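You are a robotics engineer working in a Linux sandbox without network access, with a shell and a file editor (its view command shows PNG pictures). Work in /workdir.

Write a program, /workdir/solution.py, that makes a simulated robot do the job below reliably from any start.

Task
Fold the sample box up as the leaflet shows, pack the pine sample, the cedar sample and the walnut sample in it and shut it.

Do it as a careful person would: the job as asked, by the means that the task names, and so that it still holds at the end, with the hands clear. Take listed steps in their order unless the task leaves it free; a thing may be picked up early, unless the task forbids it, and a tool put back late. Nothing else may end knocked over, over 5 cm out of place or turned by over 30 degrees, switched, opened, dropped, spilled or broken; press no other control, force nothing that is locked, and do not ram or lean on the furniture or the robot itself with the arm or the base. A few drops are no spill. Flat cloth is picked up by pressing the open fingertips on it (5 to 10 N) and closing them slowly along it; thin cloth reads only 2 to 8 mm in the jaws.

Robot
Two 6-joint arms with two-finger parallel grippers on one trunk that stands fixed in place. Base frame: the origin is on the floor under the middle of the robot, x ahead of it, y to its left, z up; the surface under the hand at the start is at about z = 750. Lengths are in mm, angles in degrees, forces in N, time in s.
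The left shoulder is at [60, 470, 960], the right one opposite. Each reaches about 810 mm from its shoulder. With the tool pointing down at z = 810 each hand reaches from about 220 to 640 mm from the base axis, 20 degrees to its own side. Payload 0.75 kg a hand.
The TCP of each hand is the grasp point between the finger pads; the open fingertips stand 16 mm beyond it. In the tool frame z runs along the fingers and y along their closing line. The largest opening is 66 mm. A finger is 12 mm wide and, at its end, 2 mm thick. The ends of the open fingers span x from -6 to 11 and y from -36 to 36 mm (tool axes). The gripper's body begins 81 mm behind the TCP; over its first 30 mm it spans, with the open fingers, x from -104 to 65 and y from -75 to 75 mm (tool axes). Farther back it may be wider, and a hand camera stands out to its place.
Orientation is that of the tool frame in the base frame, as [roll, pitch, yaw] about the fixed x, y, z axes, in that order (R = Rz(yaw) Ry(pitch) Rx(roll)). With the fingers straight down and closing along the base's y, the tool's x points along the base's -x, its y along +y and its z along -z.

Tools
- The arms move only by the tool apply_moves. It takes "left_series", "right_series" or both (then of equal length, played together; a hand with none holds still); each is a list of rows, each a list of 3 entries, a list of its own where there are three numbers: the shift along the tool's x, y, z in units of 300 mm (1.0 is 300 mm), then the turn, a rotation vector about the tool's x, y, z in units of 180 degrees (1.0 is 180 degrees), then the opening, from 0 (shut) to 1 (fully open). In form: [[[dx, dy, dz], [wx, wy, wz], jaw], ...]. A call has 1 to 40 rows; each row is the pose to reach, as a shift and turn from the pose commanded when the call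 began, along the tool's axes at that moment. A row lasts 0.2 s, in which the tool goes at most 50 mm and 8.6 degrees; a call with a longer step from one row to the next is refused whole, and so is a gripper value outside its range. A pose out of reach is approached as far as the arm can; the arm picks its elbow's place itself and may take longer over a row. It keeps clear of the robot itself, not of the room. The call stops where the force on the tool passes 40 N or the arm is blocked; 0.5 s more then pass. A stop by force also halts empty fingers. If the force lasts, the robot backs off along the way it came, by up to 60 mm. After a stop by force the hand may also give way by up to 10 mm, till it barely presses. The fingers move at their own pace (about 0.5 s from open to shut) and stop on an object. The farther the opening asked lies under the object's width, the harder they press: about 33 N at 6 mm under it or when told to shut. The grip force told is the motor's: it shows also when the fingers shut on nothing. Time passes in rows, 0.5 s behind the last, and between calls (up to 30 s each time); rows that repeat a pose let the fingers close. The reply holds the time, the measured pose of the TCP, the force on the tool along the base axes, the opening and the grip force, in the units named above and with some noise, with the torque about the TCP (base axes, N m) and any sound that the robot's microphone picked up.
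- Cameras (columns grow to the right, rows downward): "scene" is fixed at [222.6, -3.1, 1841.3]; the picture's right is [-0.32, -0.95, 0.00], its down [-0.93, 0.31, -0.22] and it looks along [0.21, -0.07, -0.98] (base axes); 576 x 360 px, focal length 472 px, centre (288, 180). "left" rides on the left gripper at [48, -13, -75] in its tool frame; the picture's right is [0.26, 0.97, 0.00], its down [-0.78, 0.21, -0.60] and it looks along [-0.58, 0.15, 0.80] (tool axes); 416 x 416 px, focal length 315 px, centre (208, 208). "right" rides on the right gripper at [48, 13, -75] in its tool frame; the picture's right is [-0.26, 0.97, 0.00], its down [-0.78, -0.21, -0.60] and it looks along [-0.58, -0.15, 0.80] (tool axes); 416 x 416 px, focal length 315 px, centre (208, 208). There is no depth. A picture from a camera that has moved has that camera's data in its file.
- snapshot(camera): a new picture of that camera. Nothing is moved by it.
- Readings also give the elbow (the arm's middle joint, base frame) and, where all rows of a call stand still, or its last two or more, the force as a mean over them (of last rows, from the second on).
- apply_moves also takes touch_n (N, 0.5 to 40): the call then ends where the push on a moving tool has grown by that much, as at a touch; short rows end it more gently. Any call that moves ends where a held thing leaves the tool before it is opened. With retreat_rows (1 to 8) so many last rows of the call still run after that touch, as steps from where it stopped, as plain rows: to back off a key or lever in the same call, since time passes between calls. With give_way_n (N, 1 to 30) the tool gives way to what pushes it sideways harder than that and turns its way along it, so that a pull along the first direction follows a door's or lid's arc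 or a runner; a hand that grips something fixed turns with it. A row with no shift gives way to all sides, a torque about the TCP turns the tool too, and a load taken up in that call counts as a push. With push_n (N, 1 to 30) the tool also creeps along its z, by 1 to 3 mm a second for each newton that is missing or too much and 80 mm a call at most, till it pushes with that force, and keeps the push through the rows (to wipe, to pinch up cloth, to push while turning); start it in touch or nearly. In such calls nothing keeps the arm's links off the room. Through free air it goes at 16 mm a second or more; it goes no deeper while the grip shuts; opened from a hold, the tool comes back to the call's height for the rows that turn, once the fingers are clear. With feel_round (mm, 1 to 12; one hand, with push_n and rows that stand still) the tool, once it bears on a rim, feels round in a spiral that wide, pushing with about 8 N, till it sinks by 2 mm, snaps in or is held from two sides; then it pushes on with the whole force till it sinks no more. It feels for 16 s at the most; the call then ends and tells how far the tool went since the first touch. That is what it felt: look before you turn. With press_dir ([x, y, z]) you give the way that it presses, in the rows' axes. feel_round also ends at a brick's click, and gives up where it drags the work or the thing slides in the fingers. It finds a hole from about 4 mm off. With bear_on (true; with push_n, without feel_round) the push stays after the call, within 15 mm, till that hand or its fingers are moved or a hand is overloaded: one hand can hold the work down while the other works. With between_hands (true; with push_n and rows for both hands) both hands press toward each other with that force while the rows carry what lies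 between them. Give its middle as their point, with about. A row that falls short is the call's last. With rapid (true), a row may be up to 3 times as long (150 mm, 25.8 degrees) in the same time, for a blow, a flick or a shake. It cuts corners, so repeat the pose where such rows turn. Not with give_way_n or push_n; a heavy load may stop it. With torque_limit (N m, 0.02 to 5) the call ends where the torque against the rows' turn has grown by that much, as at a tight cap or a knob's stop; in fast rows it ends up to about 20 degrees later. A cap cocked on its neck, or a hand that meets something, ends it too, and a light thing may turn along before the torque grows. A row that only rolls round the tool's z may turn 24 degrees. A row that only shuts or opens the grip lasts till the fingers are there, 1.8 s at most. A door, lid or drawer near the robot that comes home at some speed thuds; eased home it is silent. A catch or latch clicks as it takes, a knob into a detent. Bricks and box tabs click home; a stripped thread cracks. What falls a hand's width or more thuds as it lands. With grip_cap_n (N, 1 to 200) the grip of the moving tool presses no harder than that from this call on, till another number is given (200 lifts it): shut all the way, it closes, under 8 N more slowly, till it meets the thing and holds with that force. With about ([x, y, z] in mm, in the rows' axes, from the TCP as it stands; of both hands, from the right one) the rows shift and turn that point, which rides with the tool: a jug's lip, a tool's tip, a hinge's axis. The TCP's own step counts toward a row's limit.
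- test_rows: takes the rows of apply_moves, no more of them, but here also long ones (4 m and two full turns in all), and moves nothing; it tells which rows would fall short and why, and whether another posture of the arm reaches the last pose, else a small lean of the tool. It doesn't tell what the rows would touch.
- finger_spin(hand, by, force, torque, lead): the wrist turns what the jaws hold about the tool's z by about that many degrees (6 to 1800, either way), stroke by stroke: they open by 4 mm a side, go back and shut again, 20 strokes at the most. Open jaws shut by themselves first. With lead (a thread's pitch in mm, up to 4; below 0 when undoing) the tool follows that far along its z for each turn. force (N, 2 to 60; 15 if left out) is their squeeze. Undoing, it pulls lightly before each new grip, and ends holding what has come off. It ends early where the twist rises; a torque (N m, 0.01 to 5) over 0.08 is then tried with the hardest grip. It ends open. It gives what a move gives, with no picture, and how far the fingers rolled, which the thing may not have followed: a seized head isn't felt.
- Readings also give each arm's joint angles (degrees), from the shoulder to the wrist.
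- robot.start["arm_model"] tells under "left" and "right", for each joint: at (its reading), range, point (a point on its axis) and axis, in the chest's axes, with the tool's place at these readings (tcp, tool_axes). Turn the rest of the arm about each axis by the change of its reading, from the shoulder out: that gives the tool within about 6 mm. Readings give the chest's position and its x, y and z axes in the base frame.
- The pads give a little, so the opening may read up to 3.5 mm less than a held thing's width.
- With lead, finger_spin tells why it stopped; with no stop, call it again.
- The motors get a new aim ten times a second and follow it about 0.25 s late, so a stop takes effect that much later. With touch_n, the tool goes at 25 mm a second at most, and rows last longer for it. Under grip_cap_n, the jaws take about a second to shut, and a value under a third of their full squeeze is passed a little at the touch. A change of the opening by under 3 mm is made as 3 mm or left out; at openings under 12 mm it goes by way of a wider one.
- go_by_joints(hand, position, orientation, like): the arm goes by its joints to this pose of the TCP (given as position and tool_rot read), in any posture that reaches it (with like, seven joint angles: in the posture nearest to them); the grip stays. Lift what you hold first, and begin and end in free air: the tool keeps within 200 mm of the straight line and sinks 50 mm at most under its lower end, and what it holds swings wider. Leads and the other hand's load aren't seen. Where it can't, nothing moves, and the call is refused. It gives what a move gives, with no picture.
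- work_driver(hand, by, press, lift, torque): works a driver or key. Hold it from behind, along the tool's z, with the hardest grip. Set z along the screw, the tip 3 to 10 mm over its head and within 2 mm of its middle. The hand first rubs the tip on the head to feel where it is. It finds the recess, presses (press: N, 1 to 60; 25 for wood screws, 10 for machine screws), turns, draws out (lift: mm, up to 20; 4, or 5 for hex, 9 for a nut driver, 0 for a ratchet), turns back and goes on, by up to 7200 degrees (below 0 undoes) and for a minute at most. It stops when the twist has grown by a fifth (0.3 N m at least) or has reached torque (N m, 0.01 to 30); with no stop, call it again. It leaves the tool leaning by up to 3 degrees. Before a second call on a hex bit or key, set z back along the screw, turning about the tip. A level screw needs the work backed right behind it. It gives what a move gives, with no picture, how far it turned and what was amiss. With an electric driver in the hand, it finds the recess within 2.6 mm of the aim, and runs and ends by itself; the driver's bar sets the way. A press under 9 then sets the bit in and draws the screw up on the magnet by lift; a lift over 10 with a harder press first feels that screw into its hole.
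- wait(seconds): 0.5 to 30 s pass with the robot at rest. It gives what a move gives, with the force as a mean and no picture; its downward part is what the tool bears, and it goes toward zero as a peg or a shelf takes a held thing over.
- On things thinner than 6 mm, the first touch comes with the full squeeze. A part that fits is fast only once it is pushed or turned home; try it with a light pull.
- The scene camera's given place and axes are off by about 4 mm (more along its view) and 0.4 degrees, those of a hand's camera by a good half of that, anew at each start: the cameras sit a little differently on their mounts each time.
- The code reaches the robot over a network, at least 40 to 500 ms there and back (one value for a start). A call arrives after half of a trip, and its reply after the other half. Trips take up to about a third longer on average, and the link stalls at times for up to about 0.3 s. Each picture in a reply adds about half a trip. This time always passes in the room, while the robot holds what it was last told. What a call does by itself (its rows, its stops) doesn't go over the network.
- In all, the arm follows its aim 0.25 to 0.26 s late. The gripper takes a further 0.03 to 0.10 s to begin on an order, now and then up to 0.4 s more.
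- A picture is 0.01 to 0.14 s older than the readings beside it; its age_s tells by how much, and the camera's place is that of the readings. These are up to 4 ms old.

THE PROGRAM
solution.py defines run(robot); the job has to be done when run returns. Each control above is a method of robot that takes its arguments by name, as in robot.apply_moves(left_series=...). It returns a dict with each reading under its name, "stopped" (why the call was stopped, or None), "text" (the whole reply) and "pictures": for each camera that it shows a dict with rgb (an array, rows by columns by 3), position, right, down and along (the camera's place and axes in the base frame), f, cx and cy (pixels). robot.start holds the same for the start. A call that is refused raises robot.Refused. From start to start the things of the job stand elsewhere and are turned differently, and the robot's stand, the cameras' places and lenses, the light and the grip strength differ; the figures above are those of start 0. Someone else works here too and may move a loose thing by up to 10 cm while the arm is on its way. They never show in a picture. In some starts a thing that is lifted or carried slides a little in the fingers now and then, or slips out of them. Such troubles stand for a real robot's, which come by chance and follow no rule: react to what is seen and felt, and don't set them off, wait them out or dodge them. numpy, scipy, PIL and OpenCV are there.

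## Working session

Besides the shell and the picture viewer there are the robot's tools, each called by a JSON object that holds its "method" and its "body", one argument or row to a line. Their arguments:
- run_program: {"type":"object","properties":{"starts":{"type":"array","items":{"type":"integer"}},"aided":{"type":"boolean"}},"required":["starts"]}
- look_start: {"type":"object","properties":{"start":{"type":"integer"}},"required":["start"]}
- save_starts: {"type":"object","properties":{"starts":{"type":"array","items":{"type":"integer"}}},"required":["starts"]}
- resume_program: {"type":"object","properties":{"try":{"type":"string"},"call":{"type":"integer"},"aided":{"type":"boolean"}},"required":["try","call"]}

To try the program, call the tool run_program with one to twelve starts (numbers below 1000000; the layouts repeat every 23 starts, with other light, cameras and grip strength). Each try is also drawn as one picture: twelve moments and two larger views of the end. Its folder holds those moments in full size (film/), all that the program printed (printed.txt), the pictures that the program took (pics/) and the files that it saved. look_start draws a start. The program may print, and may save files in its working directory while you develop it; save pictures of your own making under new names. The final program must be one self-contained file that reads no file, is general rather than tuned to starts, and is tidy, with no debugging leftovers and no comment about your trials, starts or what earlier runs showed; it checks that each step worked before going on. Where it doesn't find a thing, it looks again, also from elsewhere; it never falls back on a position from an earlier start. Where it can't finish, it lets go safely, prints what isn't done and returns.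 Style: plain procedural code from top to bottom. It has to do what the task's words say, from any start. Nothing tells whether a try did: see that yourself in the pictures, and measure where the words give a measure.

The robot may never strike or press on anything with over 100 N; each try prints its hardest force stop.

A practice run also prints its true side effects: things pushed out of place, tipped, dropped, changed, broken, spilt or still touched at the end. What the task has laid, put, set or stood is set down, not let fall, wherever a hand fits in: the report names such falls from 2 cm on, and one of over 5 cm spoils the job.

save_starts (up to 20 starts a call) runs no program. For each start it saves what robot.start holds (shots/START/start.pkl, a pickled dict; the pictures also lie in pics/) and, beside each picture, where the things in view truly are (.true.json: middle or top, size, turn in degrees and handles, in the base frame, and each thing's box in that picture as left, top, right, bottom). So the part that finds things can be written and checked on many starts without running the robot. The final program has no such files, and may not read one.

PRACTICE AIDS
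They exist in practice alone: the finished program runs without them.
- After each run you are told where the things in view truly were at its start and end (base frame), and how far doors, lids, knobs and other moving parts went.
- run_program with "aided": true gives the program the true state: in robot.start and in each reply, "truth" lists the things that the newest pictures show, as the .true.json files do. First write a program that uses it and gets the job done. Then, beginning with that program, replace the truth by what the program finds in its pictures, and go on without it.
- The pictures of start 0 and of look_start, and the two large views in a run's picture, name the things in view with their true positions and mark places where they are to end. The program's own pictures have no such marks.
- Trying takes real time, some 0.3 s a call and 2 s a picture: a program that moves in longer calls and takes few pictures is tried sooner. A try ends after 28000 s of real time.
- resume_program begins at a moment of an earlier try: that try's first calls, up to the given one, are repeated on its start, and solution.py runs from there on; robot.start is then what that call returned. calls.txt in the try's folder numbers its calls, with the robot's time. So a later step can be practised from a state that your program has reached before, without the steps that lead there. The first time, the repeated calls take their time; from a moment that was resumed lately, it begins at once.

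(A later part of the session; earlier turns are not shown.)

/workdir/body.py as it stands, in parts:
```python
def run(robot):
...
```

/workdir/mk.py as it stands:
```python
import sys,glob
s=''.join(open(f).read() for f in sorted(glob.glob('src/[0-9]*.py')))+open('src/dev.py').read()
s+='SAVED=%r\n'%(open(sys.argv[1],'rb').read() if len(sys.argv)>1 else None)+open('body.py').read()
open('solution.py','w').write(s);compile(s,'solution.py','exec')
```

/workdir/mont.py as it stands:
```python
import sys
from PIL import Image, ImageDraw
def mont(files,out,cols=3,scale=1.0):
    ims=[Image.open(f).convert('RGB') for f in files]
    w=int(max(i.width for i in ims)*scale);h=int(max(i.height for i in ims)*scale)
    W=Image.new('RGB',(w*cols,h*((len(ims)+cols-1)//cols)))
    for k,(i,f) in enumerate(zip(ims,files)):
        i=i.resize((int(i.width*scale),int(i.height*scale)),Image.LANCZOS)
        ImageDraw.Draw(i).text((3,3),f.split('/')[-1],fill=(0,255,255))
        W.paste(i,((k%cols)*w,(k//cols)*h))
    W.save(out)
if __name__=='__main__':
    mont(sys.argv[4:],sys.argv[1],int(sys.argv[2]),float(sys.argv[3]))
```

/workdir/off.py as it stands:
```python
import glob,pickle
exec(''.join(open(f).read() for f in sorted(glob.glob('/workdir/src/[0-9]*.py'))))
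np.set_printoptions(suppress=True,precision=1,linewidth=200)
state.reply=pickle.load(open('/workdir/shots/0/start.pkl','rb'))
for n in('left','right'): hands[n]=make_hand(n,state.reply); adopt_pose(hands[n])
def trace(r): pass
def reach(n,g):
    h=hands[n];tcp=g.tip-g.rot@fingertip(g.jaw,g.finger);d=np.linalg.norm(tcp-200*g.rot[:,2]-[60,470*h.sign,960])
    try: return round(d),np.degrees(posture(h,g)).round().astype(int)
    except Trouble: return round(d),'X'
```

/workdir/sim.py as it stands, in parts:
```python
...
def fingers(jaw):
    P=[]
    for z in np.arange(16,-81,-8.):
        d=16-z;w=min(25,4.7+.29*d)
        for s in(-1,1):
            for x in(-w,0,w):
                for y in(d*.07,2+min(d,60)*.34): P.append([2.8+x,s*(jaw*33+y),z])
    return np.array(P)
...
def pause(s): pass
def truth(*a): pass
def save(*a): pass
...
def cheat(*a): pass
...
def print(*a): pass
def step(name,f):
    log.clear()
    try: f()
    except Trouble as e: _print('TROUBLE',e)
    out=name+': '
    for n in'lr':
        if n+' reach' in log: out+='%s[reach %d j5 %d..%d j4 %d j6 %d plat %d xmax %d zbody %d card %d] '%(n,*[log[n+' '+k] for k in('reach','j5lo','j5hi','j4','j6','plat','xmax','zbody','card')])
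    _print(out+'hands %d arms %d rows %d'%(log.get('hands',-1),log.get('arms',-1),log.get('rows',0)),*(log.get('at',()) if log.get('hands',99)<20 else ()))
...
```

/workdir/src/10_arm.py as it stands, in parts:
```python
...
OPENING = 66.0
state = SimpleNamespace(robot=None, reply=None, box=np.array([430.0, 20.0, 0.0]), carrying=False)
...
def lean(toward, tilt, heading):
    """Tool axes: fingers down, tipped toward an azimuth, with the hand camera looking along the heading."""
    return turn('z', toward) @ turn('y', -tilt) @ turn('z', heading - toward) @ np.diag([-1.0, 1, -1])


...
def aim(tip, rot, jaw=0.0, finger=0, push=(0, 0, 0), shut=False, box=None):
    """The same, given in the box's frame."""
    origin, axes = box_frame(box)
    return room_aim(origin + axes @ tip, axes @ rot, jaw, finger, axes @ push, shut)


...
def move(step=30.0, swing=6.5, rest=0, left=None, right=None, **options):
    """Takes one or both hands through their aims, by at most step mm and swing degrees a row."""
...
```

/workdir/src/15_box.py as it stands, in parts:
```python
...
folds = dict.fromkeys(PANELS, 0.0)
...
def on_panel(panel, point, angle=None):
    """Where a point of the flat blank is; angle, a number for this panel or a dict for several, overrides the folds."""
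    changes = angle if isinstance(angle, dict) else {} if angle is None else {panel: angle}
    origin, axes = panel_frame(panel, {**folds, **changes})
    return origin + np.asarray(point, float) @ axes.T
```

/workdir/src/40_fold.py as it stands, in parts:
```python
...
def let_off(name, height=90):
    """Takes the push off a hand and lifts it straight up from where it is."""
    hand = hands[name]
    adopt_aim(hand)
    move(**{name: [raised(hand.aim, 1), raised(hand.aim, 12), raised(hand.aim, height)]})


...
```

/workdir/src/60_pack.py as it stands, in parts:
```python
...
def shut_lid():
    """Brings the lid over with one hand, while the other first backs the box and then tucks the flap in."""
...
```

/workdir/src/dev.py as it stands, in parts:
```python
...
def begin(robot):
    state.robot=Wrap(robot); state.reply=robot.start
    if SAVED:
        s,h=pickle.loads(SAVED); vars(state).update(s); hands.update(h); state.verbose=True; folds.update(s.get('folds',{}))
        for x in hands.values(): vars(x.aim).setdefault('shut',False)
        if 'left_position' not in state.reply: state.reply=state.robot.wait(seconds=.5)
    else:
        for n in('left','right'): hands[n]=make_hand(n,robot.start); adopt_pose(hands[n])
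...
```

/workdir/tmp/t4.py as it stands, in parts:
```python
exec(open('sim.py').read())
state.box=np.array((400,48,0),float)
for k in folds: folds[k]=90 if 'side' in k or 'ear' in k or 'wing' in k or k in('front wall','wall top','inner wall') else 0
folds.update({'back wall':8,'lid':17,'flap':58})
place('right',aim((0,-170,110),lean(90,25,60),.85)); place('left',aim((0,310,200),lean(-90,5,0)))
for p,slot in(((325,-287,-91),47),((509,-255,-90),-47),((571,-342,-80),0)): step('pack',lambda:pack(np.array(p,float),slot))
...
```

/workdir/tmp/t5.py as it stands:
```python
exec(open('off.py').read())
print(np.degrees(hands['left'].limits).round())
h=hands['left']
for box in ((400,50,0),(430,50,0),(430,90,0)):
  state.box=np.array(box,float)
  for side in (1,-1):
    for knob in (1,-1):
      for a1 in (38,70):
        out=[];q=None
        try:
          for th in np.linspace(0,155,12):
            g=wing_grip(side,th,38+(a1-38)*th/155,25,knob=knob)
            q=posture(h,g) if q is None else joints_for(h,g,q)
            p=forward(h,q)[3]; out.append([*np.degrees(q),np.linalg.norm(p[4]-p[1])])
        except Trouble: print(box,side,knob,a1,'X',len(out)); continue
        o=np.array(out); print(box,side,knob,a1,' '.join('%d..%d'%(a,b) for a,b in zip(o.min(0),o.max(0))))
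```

```bash
cd /workdir; cat src/40_fold.py src/50_lid.py src/60_pack.py src/dev.py; cat body.py
```

```text
# ---------------------------------------------------------------- folding

def raised(goal, height):
    """The same aim higher up, without its push."""
    return room_aim(goal.tip + [0, 0, height], goal.rot, goal.jaw, goal.finger, shut=goal.shut)


def ray(angle):
    """Unit vectors along and across a direction in a plane."""
    along = np.array([np.cos(np.radians(angle)), np.sin(np.radians(angle))])
    return along, np.array([-along[1], along[0]])


def pause(seconds):
    state.reply = state.robot.wait(seconds=seconds)


def hold_down(name, spot, force=14):
    """Sets a hand's shut fingers on the box's floor and presses it to the table."""
    goal = aim((*spot, 5), lean(-90, 24, -90) if name == 'left' else lean(82, 35, 82), push=(0, 0, -6))
    move(**{name: raised(goal, 95)})
    move(**{name: [raised(goal, 10), goal]}, step=20)
    bear(name, (0, 0, -force))


def bear(name, push):
    """Makes a hand that is in touch with the box push with this force from where it is."""
    hand = hands[name]
    hand.drag[:] = 0
    adopt_aim(hand)
    move(**{name: room_aim(hand.aim.tip, hand.aim.rot, hand.aim.jaw, 0, box_frame()[1] @ push, hand.aim.shut)})


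def let_off(name, height=90):
    """Takes the push off a hand and lifts it straight up from where it is."""
    hand = hands[name]
    adopt_aim(hand)
    move(**{name: [raised(hand.aim, 1), raised(hand.aim, 12), raised(hand.aim, height)]})


def rim_aim(name, crease, outward, rot):
    """For a panel that lies flat: makes aims for the outer finger by its distance out from the crease and height."""
    axes = turn('z', outward)
    finger = 1 if rot[:, 1] @ axes[:, 0] > 0 else -1
    corner = 4.7 * abs(rot[2, 0])

    def at(out, z, push=(0, 0), jaw=1.0):
        return aim([*crease, 0] + axes @ [out, 0, z + corner], rot, jaw, finger, axes @ [push[0], 0, push[1]])

    def where():
        out, _, z = (tip_now(hands[name], finger) - [*crease, 0]) @ axes
        return np.array([out, z - corner])
    return at, where


def prise(name, at, where, length, push, lift, top):
    """Lifts a panel that lies flat by the friction on its edge, so that it stays a little off the table."""
    def on_edge(angle):
        along, across = ray(angle)
        return at(*(along * length - across * 2), -push * along + across * lift * min(1, angle / 33))

    move(**{name: at(length + 8, 85)})
    move(**{name: [at(length + 8, 10), at(length + 8, 0, (0, -4))]}, step=20)
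    move(**{name: [at(length, 0, (-4, -4)), at(length, 0, (-push, -3))]}, step=4, rest=1)
    move(**{name: [on_edge(angle) for angle in np.linspace(5, top, 9)]}, rest=15)
    print('rim', where(), np.hypot(*where()))
    move(**{name: [at(*(ray(top * 0.7)[0] * length), (-4, 0)), at(length + 3, 20), at(length + 9, 12)]}, step=8)


def fold_side(side):
    """Raises the far (1) or near (-1) side and folds it over so far that it springs back to upright."""
    line, tilt = (5, 31) if side == 1 else (-25, 12)
    crease, outward = (86.5 * side, line), 90 - 90 * side
    at, where = rim_aim('left', crease, outward, turn('y', 13 * side) @ lean(-90, tilt, -90))
    over = rim_aim('left', crease, outward, turn('y', 10 * side) @ lean(-90, 33, -90))[0]

    def behind(angle):
        along, across = ray(angle)
        place = [0, 1.5] - across * 1.5 + (along * 51 - ray(76)[0] * 10 if angle < 76 else along * 41)
        return (at if angle < 85 else over)(*place, ray(max(150, 90 + angle))[0] * 3,
                  np.interp(angle, [50, 110], [1, 0.55]))

    move(left=aim((140 * side, 130, 110), lean(-90, tilt - 5, -90), 1))
    hold_down('right', (-40 * side, line))
    bear('right', (5 * side, 0, -24))
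    prise('left', at, where, 51, 13, 7, 38)
    truth()
    move(left=[at(59, 0, (0, -2)), at(49, 0, (-3, -1))], step=6)
    angle = 144
    move(left=[behind(a) for a in np.linspace(16, angle, 18)])
    for _ in range(4):
        out, z = where()
        reached = np.degrees(np.arctan2(z - 1.5, out) + 1.5 / np.hypot(out, z))
        print('angle', angle, reached)
        if reached > 141:
            break
        angle += min(145 - reached, 8)
        move(left=behind(angle))
    pause(7)
    move(left=[over(-20, 38, jaw=0.55), over(-5, 44, jaw=0.55), over(12, 46, jaw=0.55), at(14, 90, jaw=0.55)], step=12)
    move(left=aim((100 * side, 130, 110), lean(-90, tilt - 5, -90), 1))
    let_off('right')
    truth()


def fold_ear(side, end):
    """Pushes a back (1) or front (-1) ear in, low down and so far that it springs back to square."""
    name = 'left' if end == 1 else 'right'
    wall = 'far side' if side == 1 else 'near side'
    ear = wall[:-4] + ('back ear' if end == 1 else 'front ear')
    tilt = {(1, 1): 22, (-1, 1): 5, (1, -1): 30, (-1, -1): 15}[side, end]
    rot = lean(-90 * end, tilt, -90 * end)
    outer = 1 if rot[0, 1] * side > 0 else -1

    def behind(angle, gap):
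        rolled = turn('y', side * np.interp(angle, [50, 120], [14, -5])) @ rot
        place = on_panel(ear, (np.interp(angle, [45, 110], [99, 116]) * side, 130 * end, -gap), angle)
        return aim(place, rolled, np.interp(angle, [100, 135], [0.8, 0]), outer)

    move(**{name: raised(behind(folds[ear], 14), 70)})
    move(**{name: behind(folds[ear], 14)}, step=20)
    move(**{name: [behind(a, np.interp(a, [0, 90], [0, 5])) for a in np.linspace(folds[ear], 158, 15)]})
    pause(7)
    truth()
    away = aim(on_panel(ear, (116 * side, 130 * end, -10), 75), rot)
    move(**{name: [behind(140, 5), aim(on_panel(ear, (116 * side, 130 * end, -6), 110), rot), away, raised(away, 60)]}, step=15)
    folds[ear] = 90
    truth()


def right_side(side):
    """Pushes a side, which the folding of its ears has made lean out, upright again."""
    rot = lean(75, 33, 85) if side == 1 else lean(110, 15, 90)
    outer = 1 if rot[0, 1] * side > 0 else -1

    def at(x, z):
        return aim((x * side, -60, z), rot, 0.8, outer)

    move(right=[at(116, 80), at(116, 36), at(86 + side, 36)], step=20)
    pause(3)
    truth()
    move(right=[at(108, 36), at(108, 80)], step=15)
    truth()


def astride(inside, outside, push=(0, 0)):
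    """The right hand's aim with one fingertip inside the front wall and one outside, each given as (y, z)."""
    span = np.subtract(inside, outside)
    rot = lean(90, np.degrees(np.arctan2(span[1], span[0])), 0)
    return aim((0, *inside), rot, min(1, np.hypot(*span) / OPENING), 1, (0, *push))


def raise_front():
    """Takes the inner wall by its faces, and lifts the front wall by it."""
    at, where = rim_aim('right', (0, -146), -90, lean(90, 16, 0))
    prise('right', at, where, 52, 10, 5, 60)
    truth()

    def under(wall, bend, jaw, lift=0, shut=False):
        angles = {'front wall': wall, 'wall top': bend / 2, 'inner wall': bend / 2}
        push = lift * np.array([0, *ray(90 - wall)[0]])
        return aim(on_panel('inner wall', (0, -165, 0), angles), lean(90, max(15, 90 - wall - bend), 0), jaw, -1, push, shut)

    rot = lean(90, 35, 0)
    move(right=[aim((0, -210, 7), rot, 0.7, -1), aim((0, -170, 8), rot, 0.7, -1), under(0, 55, 0.7)], step=10); truth()
    move(right=under(0, 55, 0.3)); 
    move(right=under(0, 55, 0.045, shut=True), rest=2); truth()
    move(right=[under(a, min(55, 75 - a), 0.045, 4, True) for a in range(5, 46, 5)]); truth()
    move(right=under(45, 30, 0.6, 2), rest=1)
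    move(right=[under(a, 30, 1, 2) for a in (55, 65, 75)] + [under(86, 30, 1, 1), under(88, 55, 1, 1)], step=8); truth()
    pause(5)
    move(right=[under(70, 40, 1), aim((0, -135, 75), lean(90, 15, 0), 1, -1), aim((0, -135, 125), lean(90, 15, 0), 1, -1)], step=15); truth()
    save('wall')


def roll_front():
    """Rolls the inner wall over the ears."""
    rot = lean(90, 25, 0)
    move(right=[aim((0, y, z), rot, 1, 1) for y, z in ((-172, 125), (-172, 70))])
    state.verbose=True
    move(right=[aim((0, y, z), rot, 1, 1, (0, 1, -1)) for y, z in ((-138, 62), (-118, 69), (-100, 74), (-86, 75), (-74, 72))], step=8); truth()
    move(right=[aim((0, y, z), rot, 1, 1, (0, 0, -3)) for y, z in ((-67, 64), (-63, 54))], step=6); truth()
    move(right=[astride((-61, 44), (-104, 24), (0, -4)), astride((-63, 31), (-97, 20), (-1, -5)),
                astride((-70, 22), (-95, 19), (0, -5))], step=6); truth()
    save('rolled')


def lock_front():
    """Presses the roll down while the other hand pinches it, till the tabs click into the floor."""
    top = aim((-68, -86, 56), lean(-5, 42, -90), push=(0, 0, -4))
    let_off('left', 75)
    move(left=[aim((-70, 30, 80), lean(0, 28, -90)), aim((-72, -40, 68), top.rot), raised(top, 10)]); settle('left')
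    move(left=top, step=4); truth()
    bear('left', (0, 0, -12)); truth()
    move(right=astride((-80, 18), (-94, 18), (0, -3)), rest=2); truth()
    move(right=astride((-84, 18), (-92, 18), (0, -3)), rest=2); truth()
    bear('left', (0, 0, -32)); pause(1)
    move(right=[astride((-84, z), (-92, z), (0, -force)) for z, force in ((18, 10), (14, 16), (12, 12))], step=3); truth()
    move(right=astride((-80, 15), (-95, 15)), rest=2)
    pause(2); truth()
    let_off('left', 13)
    save('locked')


def front_grip(tip=0, jaw=None, box=None, height=0, press=10):
    """The right hand's aim for holding the front wall, with the box tipped forward about that wall's foot."""
    tipped, foot = turn('x', tip), np.array([0, -93, 0])
    return aim(foot + tipped @ [0, 5, 20 + height], tipped @ lean(90, 0, 0), jaw or 0.12, 0,
               (0, 0, 0 if jaw else -press), not jaw, box)


def raise_lid():
    """Tips the box forward, gets a finger under the lid and pushes it up with the back wall."""
    rot = lean(-90, 45, -90)

    def behind(angle, radius=245):
        return aim((0, *([91.5, 4] + ray(angle)[0] * radius)), rot)

    def over(angle):
        return aim(on_panel('lid', (0, 295, -2), {'back wall': 90, 'lid': angle}), rot)

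    move(left=[aim((-40, 150, 130), lean(-45, 25, -90)), aim((0, 375, 60), rot), aim((0, 375, 7), rot)])
    move(right=[front_grip(a) for a in (4, 8)], rest=2); truth()
    move(left=[behind(1), behind(8)], step=12); truth()
    move(left=[behind(a) for a in (14, 20)], right=[front_grip(4), front_grip()]); truth()
    move(left=[behind(a) for a in range(28, 85, 8)] + [over(a) for a in range(5, 41, 5)]); truth()
    pause(5)
    move(left=[over(a) for a in (30, 20, 10)] + [behind(a) for a in range(84, 45, -8)] + [behind(45, 300)]); truth()


def wing_grip(side, angle, rise, slant, jaw=None, back=0, spot=(35, 272), knob=1):
    """The left hand's aim for holding the far (1) or near (-1) wing by its faces, from the lid's free end."""
    wing = 'far wing' if side == 1 else 'near wing'
    angles = {**folds, wing: angle, 'back wall': folds['back wall'] + rise}
    z = -np.array([side * np.sin(np.radians(slant)), np.cos(np.radians(slant)), 0])
    x = np.cross(z, [0, 0, side * knob])
    x *= np.sign(x[0] * side * knob)
    rot = panel_frame(wing, angles)[1] @ np.array([x, np.cross(z, x), z]).T
    return aim(on_panel(wing, [side * (81.6 + spot[0]), spot[1] + back, 1.5], angles), rot, jaw or 0.045, 0,
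               shut=not jaw)


def fold_wing(side):
    """Takes a wing by its faces and twists it in so far that it springs back to square."""
    rise = (58 if side == 1 else 50) - folds['back wall'] - folds['lid']
    knob = -side

    def grip(angle, jaw=None, back=0):
        return wing_grip(side, angle, rise * angle / 150, 30, jaw, back, knob=knob)

    move(left=[grip(45, 0.6, 110), grip(0, 0.6, 50)])
    move(left=grip(0, 0.6), step=15); settle('left'); truth()
    move(left=grip(0), rest=2); truth()
    for a0, a1 in ((0, 60), (60, 120), (120, 145), (145, 155)):
        move(left=[grip(a) for a in np.linspace(a0, a1, 6)[1:]]); truth()
    pause(6); truth()
    move(left=[grip(135), grip(110)])
    move(left=grip(100, 0.5), rest=2); truth()
    move(left=grip(95, 0.5, 50), step=15); pause(3); truth()


def fold_flap():
    """Takes the flap by its faces and folds it to square; it is to stay springy, since that holds the lid shut."""
    def grip(angle, low, jaw=None, back=0):
        wall, lid = folds['back wall'] * (1 - low) + 8 * low, folds['lid'] * (1 - low) + 6 * low
        return aim(on_panel('flap', (0, 330 + back, 1.5), {'back wall': wall, 'lid': lid, 'flap': angle}),
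                   lean(-90, 90 - wall - lid - angle, 0), jaw or 0.045, 0, shut=not jaw)

    move(left=[grip(10, 0, 0.7, 80), grip(0, 0, 0.7, 45)])
    move(left=grip(0, 0, 0.7), step=15); truth()
    move(left=grip(0, 0), rest=2); truth()
    move(left=[grip(108 * share, share) for share in np.linspace(0, 1, 10)]); truth()
    pause(6)
    move(left=[grip(a, (108 - a) / -48 + 1) for a in (92, 76, 60)])
    move(left=grip(60, 0, 0.7), rest=2); truth()
    move(left=grip(60, 0, 0.7, 70)); truth()


def shift_box(new):
    """Draws the box, which the right hand holds by its front wall, to a new place."""
    move(right=[front_grip(press=1), front_grip(box=new, press=1)], step=12, swing=3)
    move(right=front_grip(box=new))
    state.box = np.array(new, float)


def pack(place, slot):
    """Takes a sample, given by its middle and direction, across its width and sets it down in the box."""
    heading = place[2] % 180
    rot = lean(heading, 25, heading)

    def over(z, jaw=None):
        return room_aim([*place[:2], TABLE + z], rot, jaw or 0.56, shut=not jaw)

    def inside(y, z, jaw=None, push=0):
        return aim((slot, y, z), lean(90, 25, 90), jaw or 0.56, push=(0, 0, -push), shut=not jaw)

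    move(right=over(95, 0.85))
    move(right=over(36, 0.85), step=20); settle('right')
    move(right=over(13, 0.85), step=10)
    move(right=over(13), rest=2)
    state.carrying = True
    move(right=[over(20), over(52)], step=12)
    move(right=[inside(-170, 80), inside(2, 80), inside(2, 48)], step=20); settle('right')
    move(right=[inside(2, 22), inside(2, 16, push=3)], step=8, rest=1)
    state.carrying = False
    move(right=inside(2, 16, 0.64), rest=2)
    move(right=[inside(2, 35, 0.64), inside(-10, 100, 0.64)], step=15); truth()


def shut_lid():
    """Brings the lid over with one hand, while the other first backs the box and then tucks the flap in."""
    def behind(wall, lid, out, tilt, jaw, push=0):
        place = on_panel('lid', (0, 142.6 + out, -1), {'back wall': wall, 'lid': lid})
        return aim(place, lean(-90, tilt, 0), jaw, -1, (0, -push, 0))

    def stop(y=-94, z=26):
        return aim((0, y, z), lean(90, 50, 90), 0.8)

    def tuck(lid, flap, out=24, gap=0):
        place = on_panel('flap', (0, 316 + out, -gap), {'back wall': 90, 'lid': lid, 'flap': flap})
        return aim(place + [0, -3, 0], lean(90, 50, 90), 0.8)

    wall, lid = folds['back wall'], folds['lid']
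    move(right=[stop(-125, 90), stop(-110), stop()], step=20)
    start = on_panel('lid', (0, 300, -22))
    move(left=[aim(start + [0, 70, 110], lean(-90, 45, 0), 0, -1), aim(start + [0, 60, 0], lean(-90, 55, 0), 0, -1)])
    move(left=[behind(a, lid, 157, 55, 0) for a in np.linspace(wall, 90, 9)]); truth()
    move(left=[behind(90, b, np.interp(b, [lid, 60], [157, 62]), np.interp(b, [lid, 60], [55, 48]),
                      np.interp(b, [lid, 60], [0, 1])) for b in np.linspace(lid, 45, 6)]); truth()
    move(left=[behind(90, b, np.interp(b, [lid, 60], [157, 62]), 48, 1) for b in np.linspace(45, 62, 6)], step=8); truth()
    save('half')
    move(right=[stop(-125), stop(-128, 120), tuck(62, 60, gap=10)], step=20); truth()
    move(right=[tuck(62, c) for c in (60, 75, 90, 105)], step=6); truth()
    move(right=[tuck(b, 108) for b in (66, 70, 74, 78)], left=[behind(90, b, 60, t, 1) for b, t in ((66, 45), (70, 42), (74, 39), (78, 36))], step=6); truth()
    move(right=[tuck(b, 108, r) for b, r in ((80, 20), (82, 15))], left=[behind(90, b, 60, t, 1) for b, t in ((80, 35), (83, 33))], step=6); truth()
    move(right=[stop(-110, 65), stop(-110, 90)], step=10); truth()
    move(left=[behind(90, b, 60, t, 1) for b, t in ((88, 29), (92, 26))], step=6); truth()
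    move(right=[stop(-65, 80), aim((0, -65, 58), lean(90, 50, 90), 0.8, push=(0, 0, -10))], step=10); truth()
    let_off('right'); let_off('left'); pause(10); truth()

import pickle, os
np.set_printoptions(suppress=True,precision=1,linewidth=200)
state.calls=0; state.verbose=True
def trace(rows):
    r=state.reply
    extra=[l for l in r['text'].split('\n') if not l.startswith(('t:','left_','right_','chest','left joints','right joints','stops so'))]
    if not(state.verbose or extra): return
    o,ax=box_frame()
    for n in rows:
        h=hands[n];t=tip_now(h,h.aim.finger);R=forward(h,read_joints(h)+h.offset)[1]
        print('#%d %s %.0f'%(state.calls,n[0],r['t']),'tip',t,'e',t-(h.aim.tip-o)@ax,'r%.1f'%np.degrees(np.linalg.norm(rotvec(R@h.aim.rot.T))),'F',np.round(np.array(r[n+'_force'])@ax).astype(int),'w%.1f/%.0f'%(r[n+'_width'],r[n+'_finger_force']),*extra)
class Wrap:
    def __init__(s,r): s.r=r; s.Refused=r.Refused; s.start=r.start
    def __getattr__(s,k):
        def f(**kw):
            state.calls+=1; return getattr(s.r,k)(**kw)
        return f
def things(r):
    t=r.get('truth',[]); t=t['things'] if isinstance(t,dict) else t
    T={x['name'].replace('sample box ',''):x for x in t}
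    if 'sample box' in T and not('back wall' in T and 'lid' in T):
        b=T['sample box'];S=state.__dict__.setdefault('seen',{});ob=[]
        for k,p in(('lid',(0,229.3,1.5)),('flap',(0,336.5,1.5)),('far wing',(101.7,233,1.5)),('near wing',(-101.7,233,1.5))):
            if NAMES[k] in T: ob.append((k,p,(np.array(T[NAMES[k]]['centre'])-b['centre'])@turn('z',b['yaw'])+[0,0,1.5],T[NAMES[k]]))
        def ms(x):
            a={'back wall':x[0],'lid':x[1]};r=[(x[0]-S.get('back wall',0))*.01,(x[1]-S.get('lid',0))*.01]
            for k,p,c,t in ob:
                r+=list((on_panel(k,p,{**a,k:t['now']})-c)[1:])
                if 'wing' in k: r+=[30*((np.degrees(np.arctan2(*(np.array(t['axis'])@turn('z',b['yaw']))[:0:-1]))-x[0]-x[1]+90)%180-90)]
            for i,k in enumerate(a):
                if k in T: r.append(50*(x[i]-T[k]['now']))
            return r
        if ob:
            x=least_squares(ms,[S.get('back wall',0),S.get('lid',0)]).x
            T.setdefault('back wall',{'now':round(x[0],1)});T.setdefault('lid',{'now':round(x[1],1)})
    state.__dict__.setdefault('seen',{}).update({k:v['now'] for k,v in T.items() if 'now' in v})
    return T
def truth(*cams):
    T={}
    for c in cams or('scene',): T.update(things(state.robot.snapshot(camera=c)))
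    b=T.get('sample box',{})
    new={''.join(w[0] for w in k.split()):round(v['now']) for k,v in T.items() if 'now' in v}
    old=state.__dict__.setdefault('told',{})
    ch={k:v for k,v in sorted(new.items()) if abs(v-old.get(k,0))>=2}; old.update(ch)
    print('  T',*[int(c) for c in b.get('centre',[])],b.get('yaw'),b.get('tilt'),' '.join('%s=%d'%kv for kv in ch.items()))
    return T
def save(tag):
    pickle.dump(({k:v for k,v in vars(state).items() if k not in('robot','reply')}|{'folds':folds},hands),open('state_%s.pkl'%tag,'wb')); print('SAVED',tag,'call',state.calls)
def begin(robot):
    state.robot=Wrap(robot); state.reply=robot.start
    if SAVED:
        s,h=pickle.loads(SAVED); vars(state).update(s); hands.update(h); state.verbose=True; folds.update(s.get('folds',{}))
        for x in hands.values(): vars(x.aim).setdefault('shut',False)
        if 'left_position' not in state.reply: state.reply=state.robot.wait(seconds=.5)
    else:
        for n in('left','right'): hands[n]=make_hand(n,robot.start); adopt_pose(hands[n])
NAMES={k:k.replace('far','right').replace('near','left').replace('wing','lid wing').replace('flap','lid flap') for k in PANELS}
def true_folds(*cams):
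    T={}
    for c in cams or('scene',): T.update(things(state.robot.snapshot(camera=c)))
    return {k:state.seen[v] for k,v in NAMES.items() if v in state.seen}
def true_box():
    b=things(state.robot.snapshot(camera='scene'))['sample box']; return np.array([*b['centre'][:2],b['yaw']])
def anchor(): state.anchor=state.box-true_box()
def cheat():
    state.box=true_box()+state.anchor; folds.update(true_folds())
def keep(tag,*names):
    vs=[take_view(n) for n in names]; T=true_folds('scene',*names)
    pickle.dump((vs,state.box,true_box()+state.anchor,{**folds,**T},hands),open('view_%s.pkl'%tag,'wb'))
def front(tag=''):
    f=true_folds(); a={k:f.get(k,np.nan) for k in('front wall','wall top','inner wall')}
    print('  ',tag,*a.values(),'sides',f.get('near side'),f.get('far side'),'tab',on_panel('inner wall',(0,-201,1.5),a)[1:] if np.isfinite(list(a.values())).all() else '')
def where(panel,flat):
    T=things(state.robot.snapshot(camera='scene'))
    if NAMES[panel] in T:
        o,ax=box_frame(); print('  model-truth',panel,on_panel(panel,flat)-(T[NAMES[panel]]['centre']+np.array([*state.anchor[:2],0])-o)@ax)
def resync(*ns):
    for n in ns: adopt_aim(hands[n]); travel(n,raised(hands[n].aim,1))
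def true_samples():
    T={}
    for c in('scene','right'): T.update(things(state.robot.snapshot(camera=c)))
    return {k.split()[0]:np.array([*v['centre'][:2],v['yaw']])+state.anchor*[1,1,0] for k,v in T.items() if k.endswith(' sample')}
def run(robot):
    begin(robot); cheat(); state.verbose=False
    shift_box((400,48,0)); truth()
    move(right=front_grip(jaw=.4),rest=2); move(right=[front_grip(jaw=.4,height=60),aim((0,-170,110),lean(90,25,60),.85)])
    cheat(); print(state.box); S=true_samples(); print(S)
    for k,slot in(('pine',47),('cedar',-47),('walnut',0)): pack(S[k],slot)
    cheat(); print(true_samples()); save('packed'); state.verbose=True
    shut_lid()
```

View /workdir/runs/057_start0/film.png

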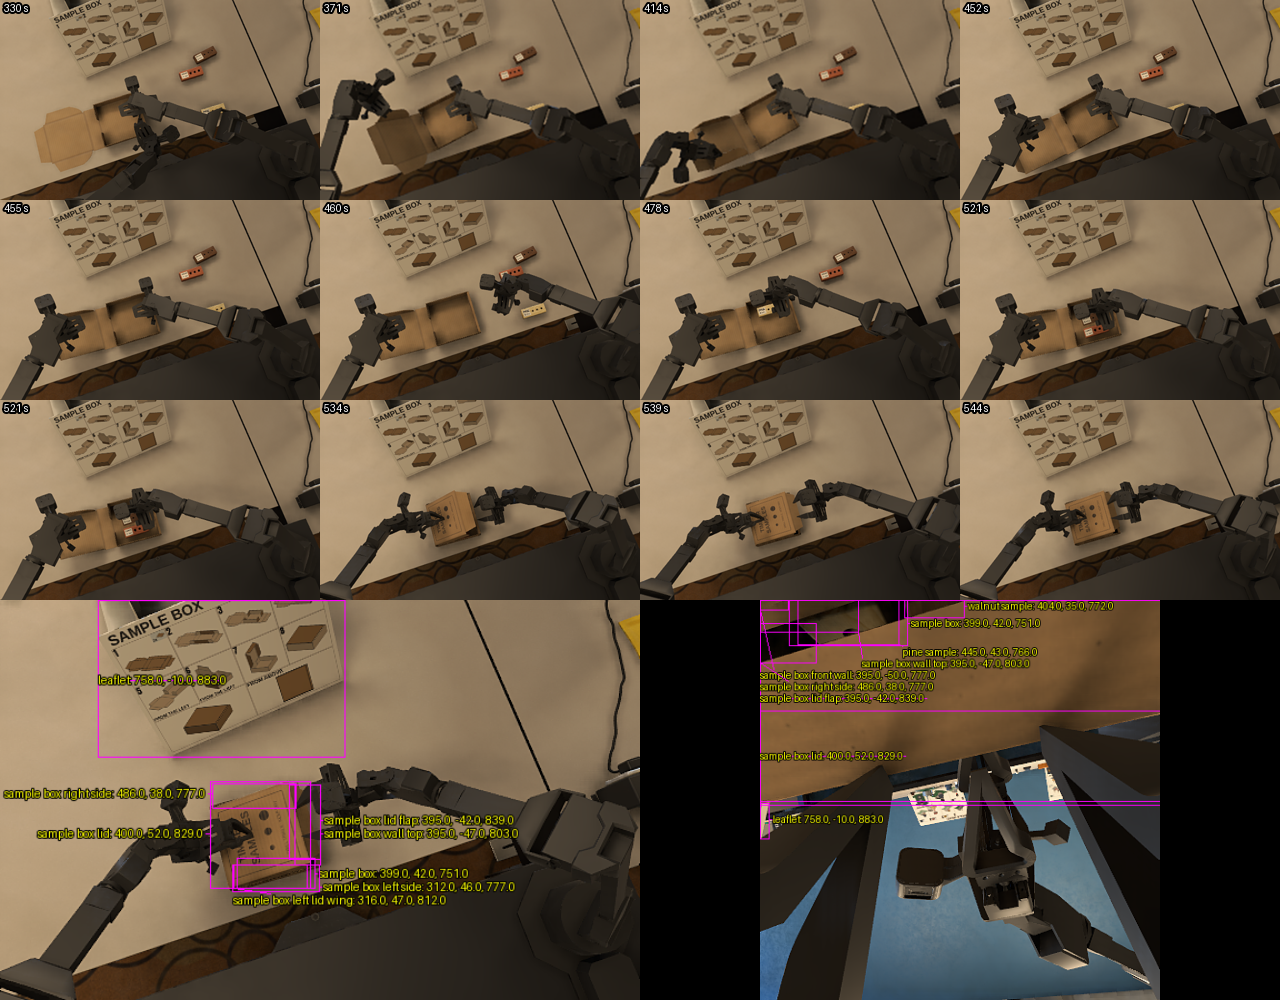

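```bash
cd /workdir; python3 - <<'E'
s=open('src/60_pack.py').read()
i=s.index('def shut_lid')
s=s[:i]+'''def shut_lid():
    """Brings the lid over with one hand, while the other first backs the box and then tucks the flap in."""
    def behind(wall, lid, out, tilt):
        return aim(on_panel('lid', (0, 142.6 + out, -1), {'back wall': wall, 'lid': lid}), lean(-90, tilt, 0))

    def closing(lid):
        return behind(90, lid, np.interp(lid, [15, 38, 90], [157, 85, 120]), np.interp(lid, [15, 60, 90], [55, 48, 35]))

    def stop(y=-94, z=26, push=0):
        return aim((0, y, z), lean(90, 50, 90), 0.8, push=(0, 0, -push))

    def tuck(lid, flap, out=26, gap=0):
        place = on_panel('flap', (0, 316 + out, -gap), {'back wall': 90, 'lid': lid, 'flap': flap})
        return stop(place[1] - 3, place[2])

    wall, lid = folds['back wall'], folds['lid']
    move(right=[stop(-125, 90), stop(-110), stop()], step=20)
    start = on_panel('lid', (0, 300, -22))
    move(left=[aim(start + [0, 70, 110], lean(-90, 45, 0)), aim(start + [0, 60, 0], lean(-90, 55, 0))])
    move(left=[behind(a, lid, 157, 55) for a in np.linspace(wall, 90, 9)]); truth()
    move(left=[closing(b) for b in (25, 32, 38)]); truth()
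    move(left=[closing(b) for b in (44, 50, 56, 62, 66)], step=8); truth()
    save('half')
    move(right=[stop(-125), stop(-130, 110), tuck(66, 60, gap=10)], step=20); truth()
    move(right=[tuck(66, c) for c in (60, 75, 90, 105)], step=6); truth()
    move(right=[tuck(b, 108) for b in (69, 72, 75)], left=[closing(b) for b in (69, 72, 75)], step=6); truth()
    move(right=[tuck(b, 108, r) for b, r in ((78, 23), (81, 15))], left=[closing(b) for b in (78, 81)], step=6); truth()
    move(right=[stop(-110, 65), stop(-110, 90)], step=10); truth()
    move(left=[closing(b) for b in (85, 90)], step=6); truth()
    move(right=[stop(-70, 80), stop(-70, 58, 10)], step=10); truth()
    pause(8); truth()
    save('shut')
    let_off('right'); truth(); let_off('left'); truth(); pause(10); truth(); pause(30); truth()
'''
open('src/60_pack.py','w').write(s)
open('body.py','w').write('''def run(robot):
    begin(robot); cheat(); print(state.box, folds)
    shut_lid()
''')
open('tmp/t5.py','w').write('''exec(open('sim.py').read())
state.box=np.array([400,48,0.]); folds.update({k:90 for k in folds}); folds.update({'back wall':8,'lid':17,'flap':58})
place('left',aim((0,380,110),lean(-90,20,0),1));place('right',aim((0,-10,100),lean(90,25,90),1))
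step('shut',shut_lid)
''')
E
python3 tmp/t5.py; python3 mk.py runs/057_start0/state_packed.pkl
```

```text
shut: l[reach 486 j5 36..74 j4 74 j6 58 plat 157 xmax 442 zbody 48 card 37] r[reach 520 j5 36..47 j4 86 j6 129 plat 144 xmax 422 zbody 30 card 72] hands 42 arms 142 rows 107
```

{"method": "resume_program", "body": {
  "try": "057_start0",
  "call": 372,
  "aided": true
}}

```text
start 0: the program ran to its end; ended at 604 s after 34 calls; force stops 0; side effects: sample box flap is still touched; walnut sample was dropped, not set down; walnut sample was let fall 8 cm into its place; picture: runs/058_start0/film.png
truly, at the start (base frame, mm): sample box middle [456.0, 33.0, 751.0], turned -10.0 degrees; pine sample middle [325.0, -287.0, 763.0], turned -91.0 degrees; sample box inside top [456.0, 35.0, 753.0], turned -10.0 degrees; cedar sample middle [509.0, -255.0, 763.0], turned -90.0 degrees; walnut sample middle [571.0, -342.0, 763.0], turned -80.0 degrees; sample box left side middle [346.0, 53.0, 751.0], turned to 0.0 degrees (shut 90.0, open 0.0); sample box left back ear middle [367.0, 168.0, 751.0], turned to 0.0 degrees (shut 90.0, open 0.0); sample box left front ear middle [325.0, -62.0, 751.0], turned to -0.0 degrees (shut 90.0, open 0.0); sample box inner wall middle [425.0, -139.0, 751.0], turned to 0.0 degrees (shut 90.0, open 0.0); sample box wall top middle [430.0, -111.0, 751.0], turned to -0.0 degrees (shut 90.0, open 0.0); sample box back wall middle [477.0, 149.0, 751.0], turned to -0.0 degrees (shut 90.0, open 0.0); sample box front wall middle [435.0, -82.0, 751.0], turned to -0.0 degrees (shut 90.0, open 0.0); sample box right front ear middle [545.0, -103.0, 751.0], turned to -0.0 degrees (shut 90.0, open 0.0);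 sample box right side middle [566.0, 13.0, 751.0], turned to 0.0 degrees (shut 90.0, open 0.0); sample box left lid wing middle [398.0, 280.0, 751.0], turned to 0.0 degrees (shut 90.0, open 0.0); sample box right back ear middle [587.0, 128.0, 751.0], turned to 0.0 degrees (shut 90.0, open 0.0)
truly, at the end (base frame, mm): sample box middle [396.0, 42.0, 751.0], turned -2.0 degrees; pine sample middle [440.0, 43.0, 766.0], turned -95.0 degrees; cedar sample middle [338.0, 47.0, 766.0], turned -88.0 degrees; walnut sample middle [396.0, 27.0, 766.0], turned -94.0 degrees; sample box lid flap middle [393.0, -27.0, 900.0], turned to 15.5 degrees (shut 90.0, open 0.0); sample box lid middle [397.0, 66.0, 848.0], turned to 64.4 degrees (shut 90.0, open 0.0); sample box wall top middle [392.0, -46.0, 803.0], turned to 87.9 degrees (shut 90.0, open 0.0); sample box right lid wing middle [479.0, 50.0, 833.0], turned to 89.4 degrees (shut 90.0, open 0.0); sample box left lid wing middle [314.0, 57.0, 833.0], turned to 87.1 degrees (shut 90.0, open 0.0); sample box right side middle [483.0, 39.0, 777.0], turned to 89.1 degrees (shut 90.0, open 0.0); sample box left side middle [309.0, 46.0, 777.0], turned to 89.1 degrees (shut 90.0, open 0.0); sample box back wall middle [400.0, 137.0, 777.0], turned to 83.4 degrees (shut 90.0, open 0.0); sample box right back ear middle [458.0, 128.0, 777.0], turned to 89.1 degrees (shut 90.0, open 0.0); sample box left back ear middle [342.0, 133.0, 777.0], turned to 89.1 degrees (shut 90.0, open 0.0); leaflet middle [758.0, -10.0, 883.0], turned -83.0 degrees
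truly, parts that move: sample box left side turns from 90 (shut) to 0 (open) degrees: 0 at the start, 0 to 89.2 on the way, 89.1 at the end; sample box left back ear turns from 90 (shut) to 0 (open) degrees: 0 at the start, 0 to 90.4 on the way, 89.1 at the end; sample box left front ear turns from 90 (shut) to 0 (open) degrees: -0 at the start, -0 to -0 on the way, -0 at the end; sample box inner wall turns from 90 (shut) to 0 (open) degrees: 0 at the start, 0 to 91.3 on the way, 91.3 at the end; sample box wall top turns from 90 (shut) to 0 (open) degrees: -0 at the start, -0 to 89.4 on the way, 87.9 at the end; sample box back wall turns from 90 (shut) to 0 (open) degrees: -0 at the start, -0 to 90.5 on the way, 83.4 at the end; sample box front wall turns from 90 (shut) to 0 (open) degrees: -0 at the start, -0 to 90 on the way, 89.4 at the end; sample box right front ear turns from 90 (shut) to 0 (open) degrees: -0 at the start, -0 to -0 on the way, -0 at the end
[393.6  44.6  -1.1] {'far side': 89.0, 'near side': 89.0, 'far front ear': 89.5, 'near front ear': 89.6, 'far back ear': 87.3, 'near back ear': 90.4, 'front wall': 89.4, 'wall top': 88.0, 'inner wall': 91.2, 'back wall': 7.0, 'lid': 14.1, 'flap': 58.4, 'far wing': 89.5, 'near wing': 85.4}
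#375 r 525 tip [  0.7 -96.   24.7] e [ 0.7 -2.  -1.3] r0.6 F [-6 -6  3] w51.7/0
#376 l 528 tip [ -1.  357.6  41.3] e [-1.   0.1 -1.2] r0.4 F [-5 -2  4] w0.0/23
#377 l 532 tip [ -0.3  55.4 203.5] e [-0.3 -0.3 -2. ] r0.5 F [-6  5  0] w0.0/22
  T 394 41 751 -3.0 0 bw=76 l=32
#379 l 534 tip [  0.4  41.8 120.9] e [ 0.4  0.7 -0.2] r0.2 F [1 0 4] w0.0/23
  T 394 42 751 -3.0 0 bw=90 l=38 rbe=90
#381 l 536 tip [ 2.8 -0.6 97.1] e [ 2.8  1.8 -0. ] r0.5 F [-8  7  2] w0.0/23
  T 394 42 751 -3.0 0 l=65
SAVED half call 382
#383 r 539 tip [  0.5 -97.6 115.9] e [ 0.5  0.1 -1.2] r0.3 F [-6 -6  1] w51.7/0
  T 394 42 751 -3.0 0 
#385 r 541 tip [  3.7 -78.7  95.8] e [ 3.7 -3.3 -1.8] r0.8 F [ -8 -10   2] w51.8/0
  T 394 42 751 -2.0 0 l=67 lf=90
#387 l 543 tip [  0.1 -13.7  83.2] e [ 0.1  0.3 -0.3] r0.4 F [-6  6  2] w0.0/22
#387 r 543 tip [  1.5 -81.3  70.6] e [ 1.5 -2.2 -0.9] r0.2 F [1 0 4] w51.7/0
  T 393 46 751 -2.0 0 bw=86 l=80 lbe=89 lf=78 llw=88
#389 l 545 tip [  5.1 -18.7  80.2] e [5.1 1.9 7.3] r0.8 F [-9 13 10] w0.0/23
#389 r 545 tip [  3.5 -83.8  67.2] e [ 3.5 -1.9  2.5] r0.4 F [ 0 -1  6] w51.8/0
  T 395 46 751 -3.0 0 lf=74
#391 r 547 tip [  -2.1 -111.1   87.4] e [-2.1 -1.1 -2.6] r0.4 F [ 0  3 -6] w51.7/0
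  T 395 46 751 -3.0 0 bw=89 l=82 lf=61
#393 l 548 tip [  3.5 -28.4  60.5] e [3.5 0.1 5.4] r0.8 F [-6 10  7] w0.0/23
  T 396 43 751 -2.0 0 l=86 lf=36
#395 r 550 tip [  2.8 -68.9  61.8] e [2.8 1.1 3.8] r0.9 F [-2 -3 15] w51.7/0
  T 396 43 751 -2.0 0 l=89 lf=2
  T 396 43 751 -2.0 0 lf=-7
SAVED shut call 398
#399 r 561 tip [  1.7 -69.2 150.5] e [-1.3 -0.9 -0.9] r0.2 F [ 1 -1 -5] w51.7/0
  T 396 43 751 -2.0 0 lf=4
#401 l 562 tip [ -0.1 -30.8 145.2] e [-1.4 -0.  -1.3] r0.4 F [ 1  1 -6] w0.0/23
  T 396 42 751 -2.0 0 bw=84 l=67 lf=13
  T 396 42 751 -2.0 0 
  T 396 42 751 -2.0 0 l=64 lf=16
```

```bash
cd /workdir; sed -n '345,373p' runs/057_start0/calls.txt | cut -c1-200; head -20 runs/057_start0/printed.txt | cut -c1-250; python3 mont.py tmp/m.png 2 1.4 runs/057_start0/film/07_521s.png runs/058_start0/film/00*.png; ls runs/057_start0/pics | tail -20
```

```text
345 483.2 s apply_moves
346 484.2 s apply_moves
347 485.4 s apply_moves
348 487.1 s apply_moves
349 488.4 s apply_moves
350 493.4 s apply_moves
351 494.2 s apply_moves
352 495.0 s apply_moves
353 495.7 s apply_moves
354 497.5 s apply_moves
355 498.7 s apply_moves
356 500.6 s apply_moves
357 500.7 s snapshot
358 504.3 s apply_moves
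359 505.5 s apply_moves
360 506.3 s apply_moves
361 507.4 s apply_moves
362 509.1 s apply_moves
363 510.5 s apply_moves
364 516.2 s apply_moves
365 518.0 s apply_moves
366 519.1 s apply_moves
367 521.1 s apply_moves
368 521.2 s snapshot
369 521.3 s snapshot
370 521.4 s snapshot
371 521.5 s snapshot
372 521.6 s snapshot
373 524.4 s apply_moves
  T 398 42 751 -1.0 0 
[398.6  47.6   0.9]
{'pine': array([ 325.6, -281.4,  -91. ]), 'cedar': array([ 509.6, -249.4,  -90. ]), 'walnut': array([ 571.6, -336.4,  -80. ])}
  T 403 40 751 -1.0 0 wt=88
  T 392 38 751 -3.0 0 
  T 393 39 751 -3.0 0 
{'cedar': array([351.6,  48.6, -91. ]), 'walnut': array([393.6,  35.6, -91. ]), 'pine': array([433.6,  46.6, -95. ])}
SAVED packed call 372
#373 r 524 tip [  0.8 -95.9  24.6] e [ 0.8 -1.9 -1.4] r0.3 F [-6 -6  4] w51.7/0
#374 l 528 tip [ -1.2 357.2  41.8] e [-1.2 -0.4 -0.6] r0.3 F [-5 -1  3] w0.0/22
#375 l 532 tip [ -0.5  56.  203.6] e [-0.5  0.3 -1.8] r0.4 F [-8  5  1] w0.0/23
  T 393 42 751 -3.0 0 bw=76 l=32
#377 l 534 tip [ -0.7  27.8 121.7] e [-0.7  0.4  1.5] r0.5 F [0 1 6] w43.7/0
  T 393 42 751 -3.0 0 bw=90 l=48 rbe=90
#379 l 536 tip [  0.8  29.6 111.1] e [ 0.8 -8.3 27.2] r3.2 F [-10   7  30] w63.4/0
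  T 394 42 751 -3.0 0 l=71
SAVED half call 380
#381 r 539 tip [  0.1 -91.5 129.8] e [ 0.1 -0.4 -1.2] r0.3 F [-8 -6  1] w51.7/0
  T 395 41 751 -3.0 0 
#383 r 541 tip [  0.6 -71.9 110.4] e [ 0.6 -0.4 -0.5] r0.5 F [-5 -7  1] w51.7/0
423_scene.json
423_scene.png
424_scene.json
424_scene.png
425_scene.json
425_scene.png
426_scene.json
426_scene.png
427_right.json
427_right.png
431_scene.json
431_scene.png
433_scene.json
433_scene.png
435_scene.json
435_scene.png
437_scene.json
437_scene.png
439_scene.json
439_scene.png
```

```bash
cd /workdir; ls runs/057_start0/pics | grep png | tr '\n' ' '; python3 mont.py tmp/m.png 2 1.3 runs/057_start0/pics/4{04,05,06,07,08,09,10,11,12,13,14}_scene.png runs/057_start0/pics/423_scene.png runs/057_start0/pics/427_right.png 2>/dev/null || python3 mont.py tmp/m.png 2 1.3 runs/057_start0/pics/423_scene.png runs/057_start0/pics/427_right.png
```

```text
374_scene.png 375_scene.png 376_scene.png 379_scene.png 382_scene.png 383_scene.png 384_scene.png 385_right.png 396_scene.png 412_scene.png 423_scene.png 424_scene.png 425_scene.png 426_scene.png 427_right.png 431_scene.png 433_scene.png 435_scene.png 437_scene.png 439_scene.png 
```

View /workdir/tmp/m.png

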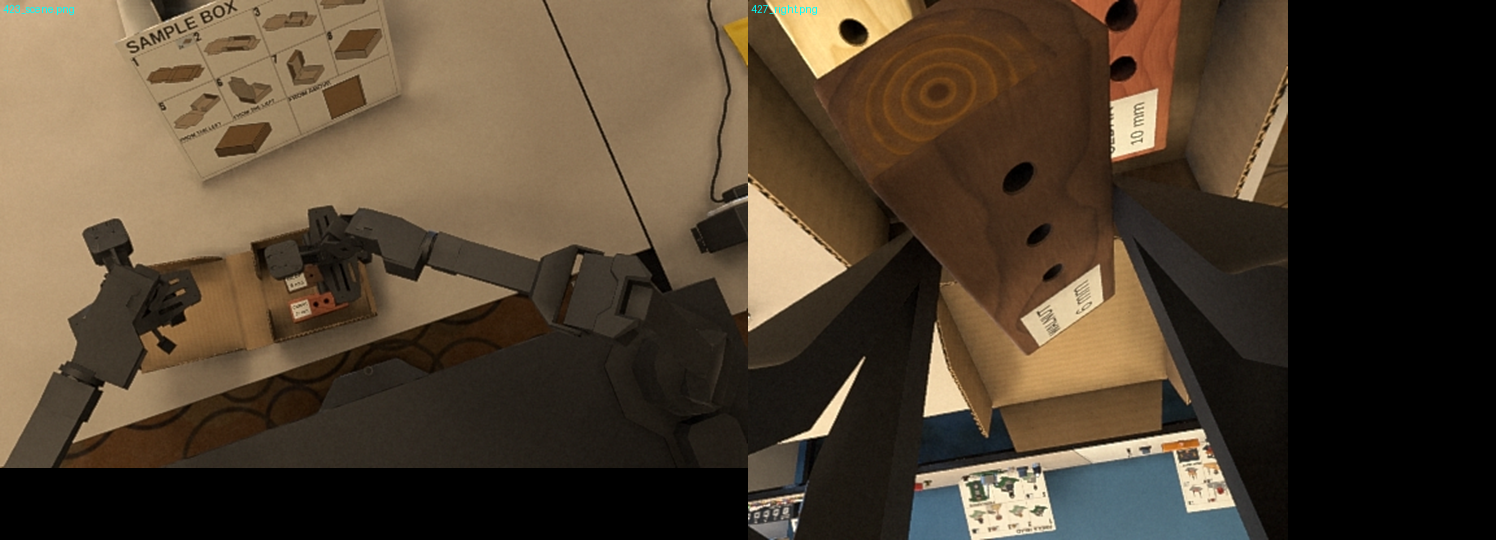

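```bash
cd /workdir
python3 - <<'E'
s=open('src/60_pack.py').read()
i=s.index('def shut_lid')
s=s[:i]+'''def shut_lid():
    """Brings the lid over with one hand, while the other first backs the box and then tucks the flap in."""
    def behind(wall, lid, out, tilt, jaw=0.0):
        place = on_panel('lid', (0, 142.6 + out, -1), {'back wall': wall, 'lid': lid})
        return aim(place, lean(-90, tilt, 0), jaw, -1)

    def corner(lid, gap=0, push=0):
        rear = np.array([0, 94 + gap, 41])
        line = on_panel('lid', [(0, 142.6 + out, -1) for out in np.arange(20, 80, 0.25)], {'back wall': 90, 'lid': lid})
        upper = line[np.abs(np.linalg.norm(line - rear, axis=1) - OPENING).argmin()]
        return aim(upper, lean(-90, np.degrees(np.arctan2(upper[2] - rear[2], rear[1] - upper[1])), 0), 1.0, -1,
                   (0, -push, 0))

    def stop(y=-94, z=26, push=0):
        return aim((0, y, z), lean(90, 50, 90), 0.8, push=(0, 0, -push))

    def tuck(lid, flap, out=26, gap=0):
        place = on_panel('flap', (0, 316 + out, -gap), {'back wall': 90, 'lid': lid, 'flap': flap})
        return stop(place[1] - 3, place[2])

    wall, lid = folds['back wall'], folds['lid']
    move(right=[stop(-125, 90), stop(-110), stop()], step=20)
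    start = on_panel('lid', (0, 300, -22))
    move(left=[aim(start + [0, 70, 110], lean(-90, 45, 0)), aim(start + [0, 60, 0], lean(-90, 55, 0))])
    move(left=[behind(a, lid, 157, 55) for a in np.linspace(wall, 90, 9)]); truth()
    move(left=[behind(90, 25, 125, 55), behind(90, 32, 90, 52, 0.5), corner(38, 8)], step=15); truth()
    move(left=[corner(44, 6), corner(50, 3), corner(56), corner(62), corner(66)], step=6); truth()
    save('half')
    move(right=[stop(-125), stop(-130, 105), tuck(66, 60, gap=10)], step=20); truth()
    move(right=[tuck(66, c) for c in (60, 75, 90, 105, 118)], step=6); truth()
    move(right=[tuck(b, 120) for b in (69, 72, 75)], left=[corner(b) for b in (69, 72, 75)], step=6); truth()
    move(right=[tuck(b, 120, r) for b, r in ((78, 23), (81, 15))], left=[corner(b) for b in (78, 81)], step=6); truth()
    move(right=[stop(-110, 65), stop(-110, 90)], step=10); truth()
    move(right=[stop(-70, 95), stop(-70, 58, 10)], left=[corner(81), corner(88)], step=8); truth()
    pause(8); truth()
    save('shut')
    move(left=corner(85, 6)); let_off('left'); truth(); let_off('right'); truth(); pause(10); truth(); pause(30); truth()
'''
open('src/60_pack.py','w').write(s)
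E
python3 tmp/t5.py; python3 mk.py runs/057_start0/state_packed.pkl
```

```text
shut: l[reach 470 j5 37..74 j4 84 j6 58 plat 157 xmax 442 zbody 48 card 25] r[reach 520 j5 36..47 j4 86 j6 129 plat 144 xmax 422 zbody 30 card 72] hands 96 arms 169 rows 110
```

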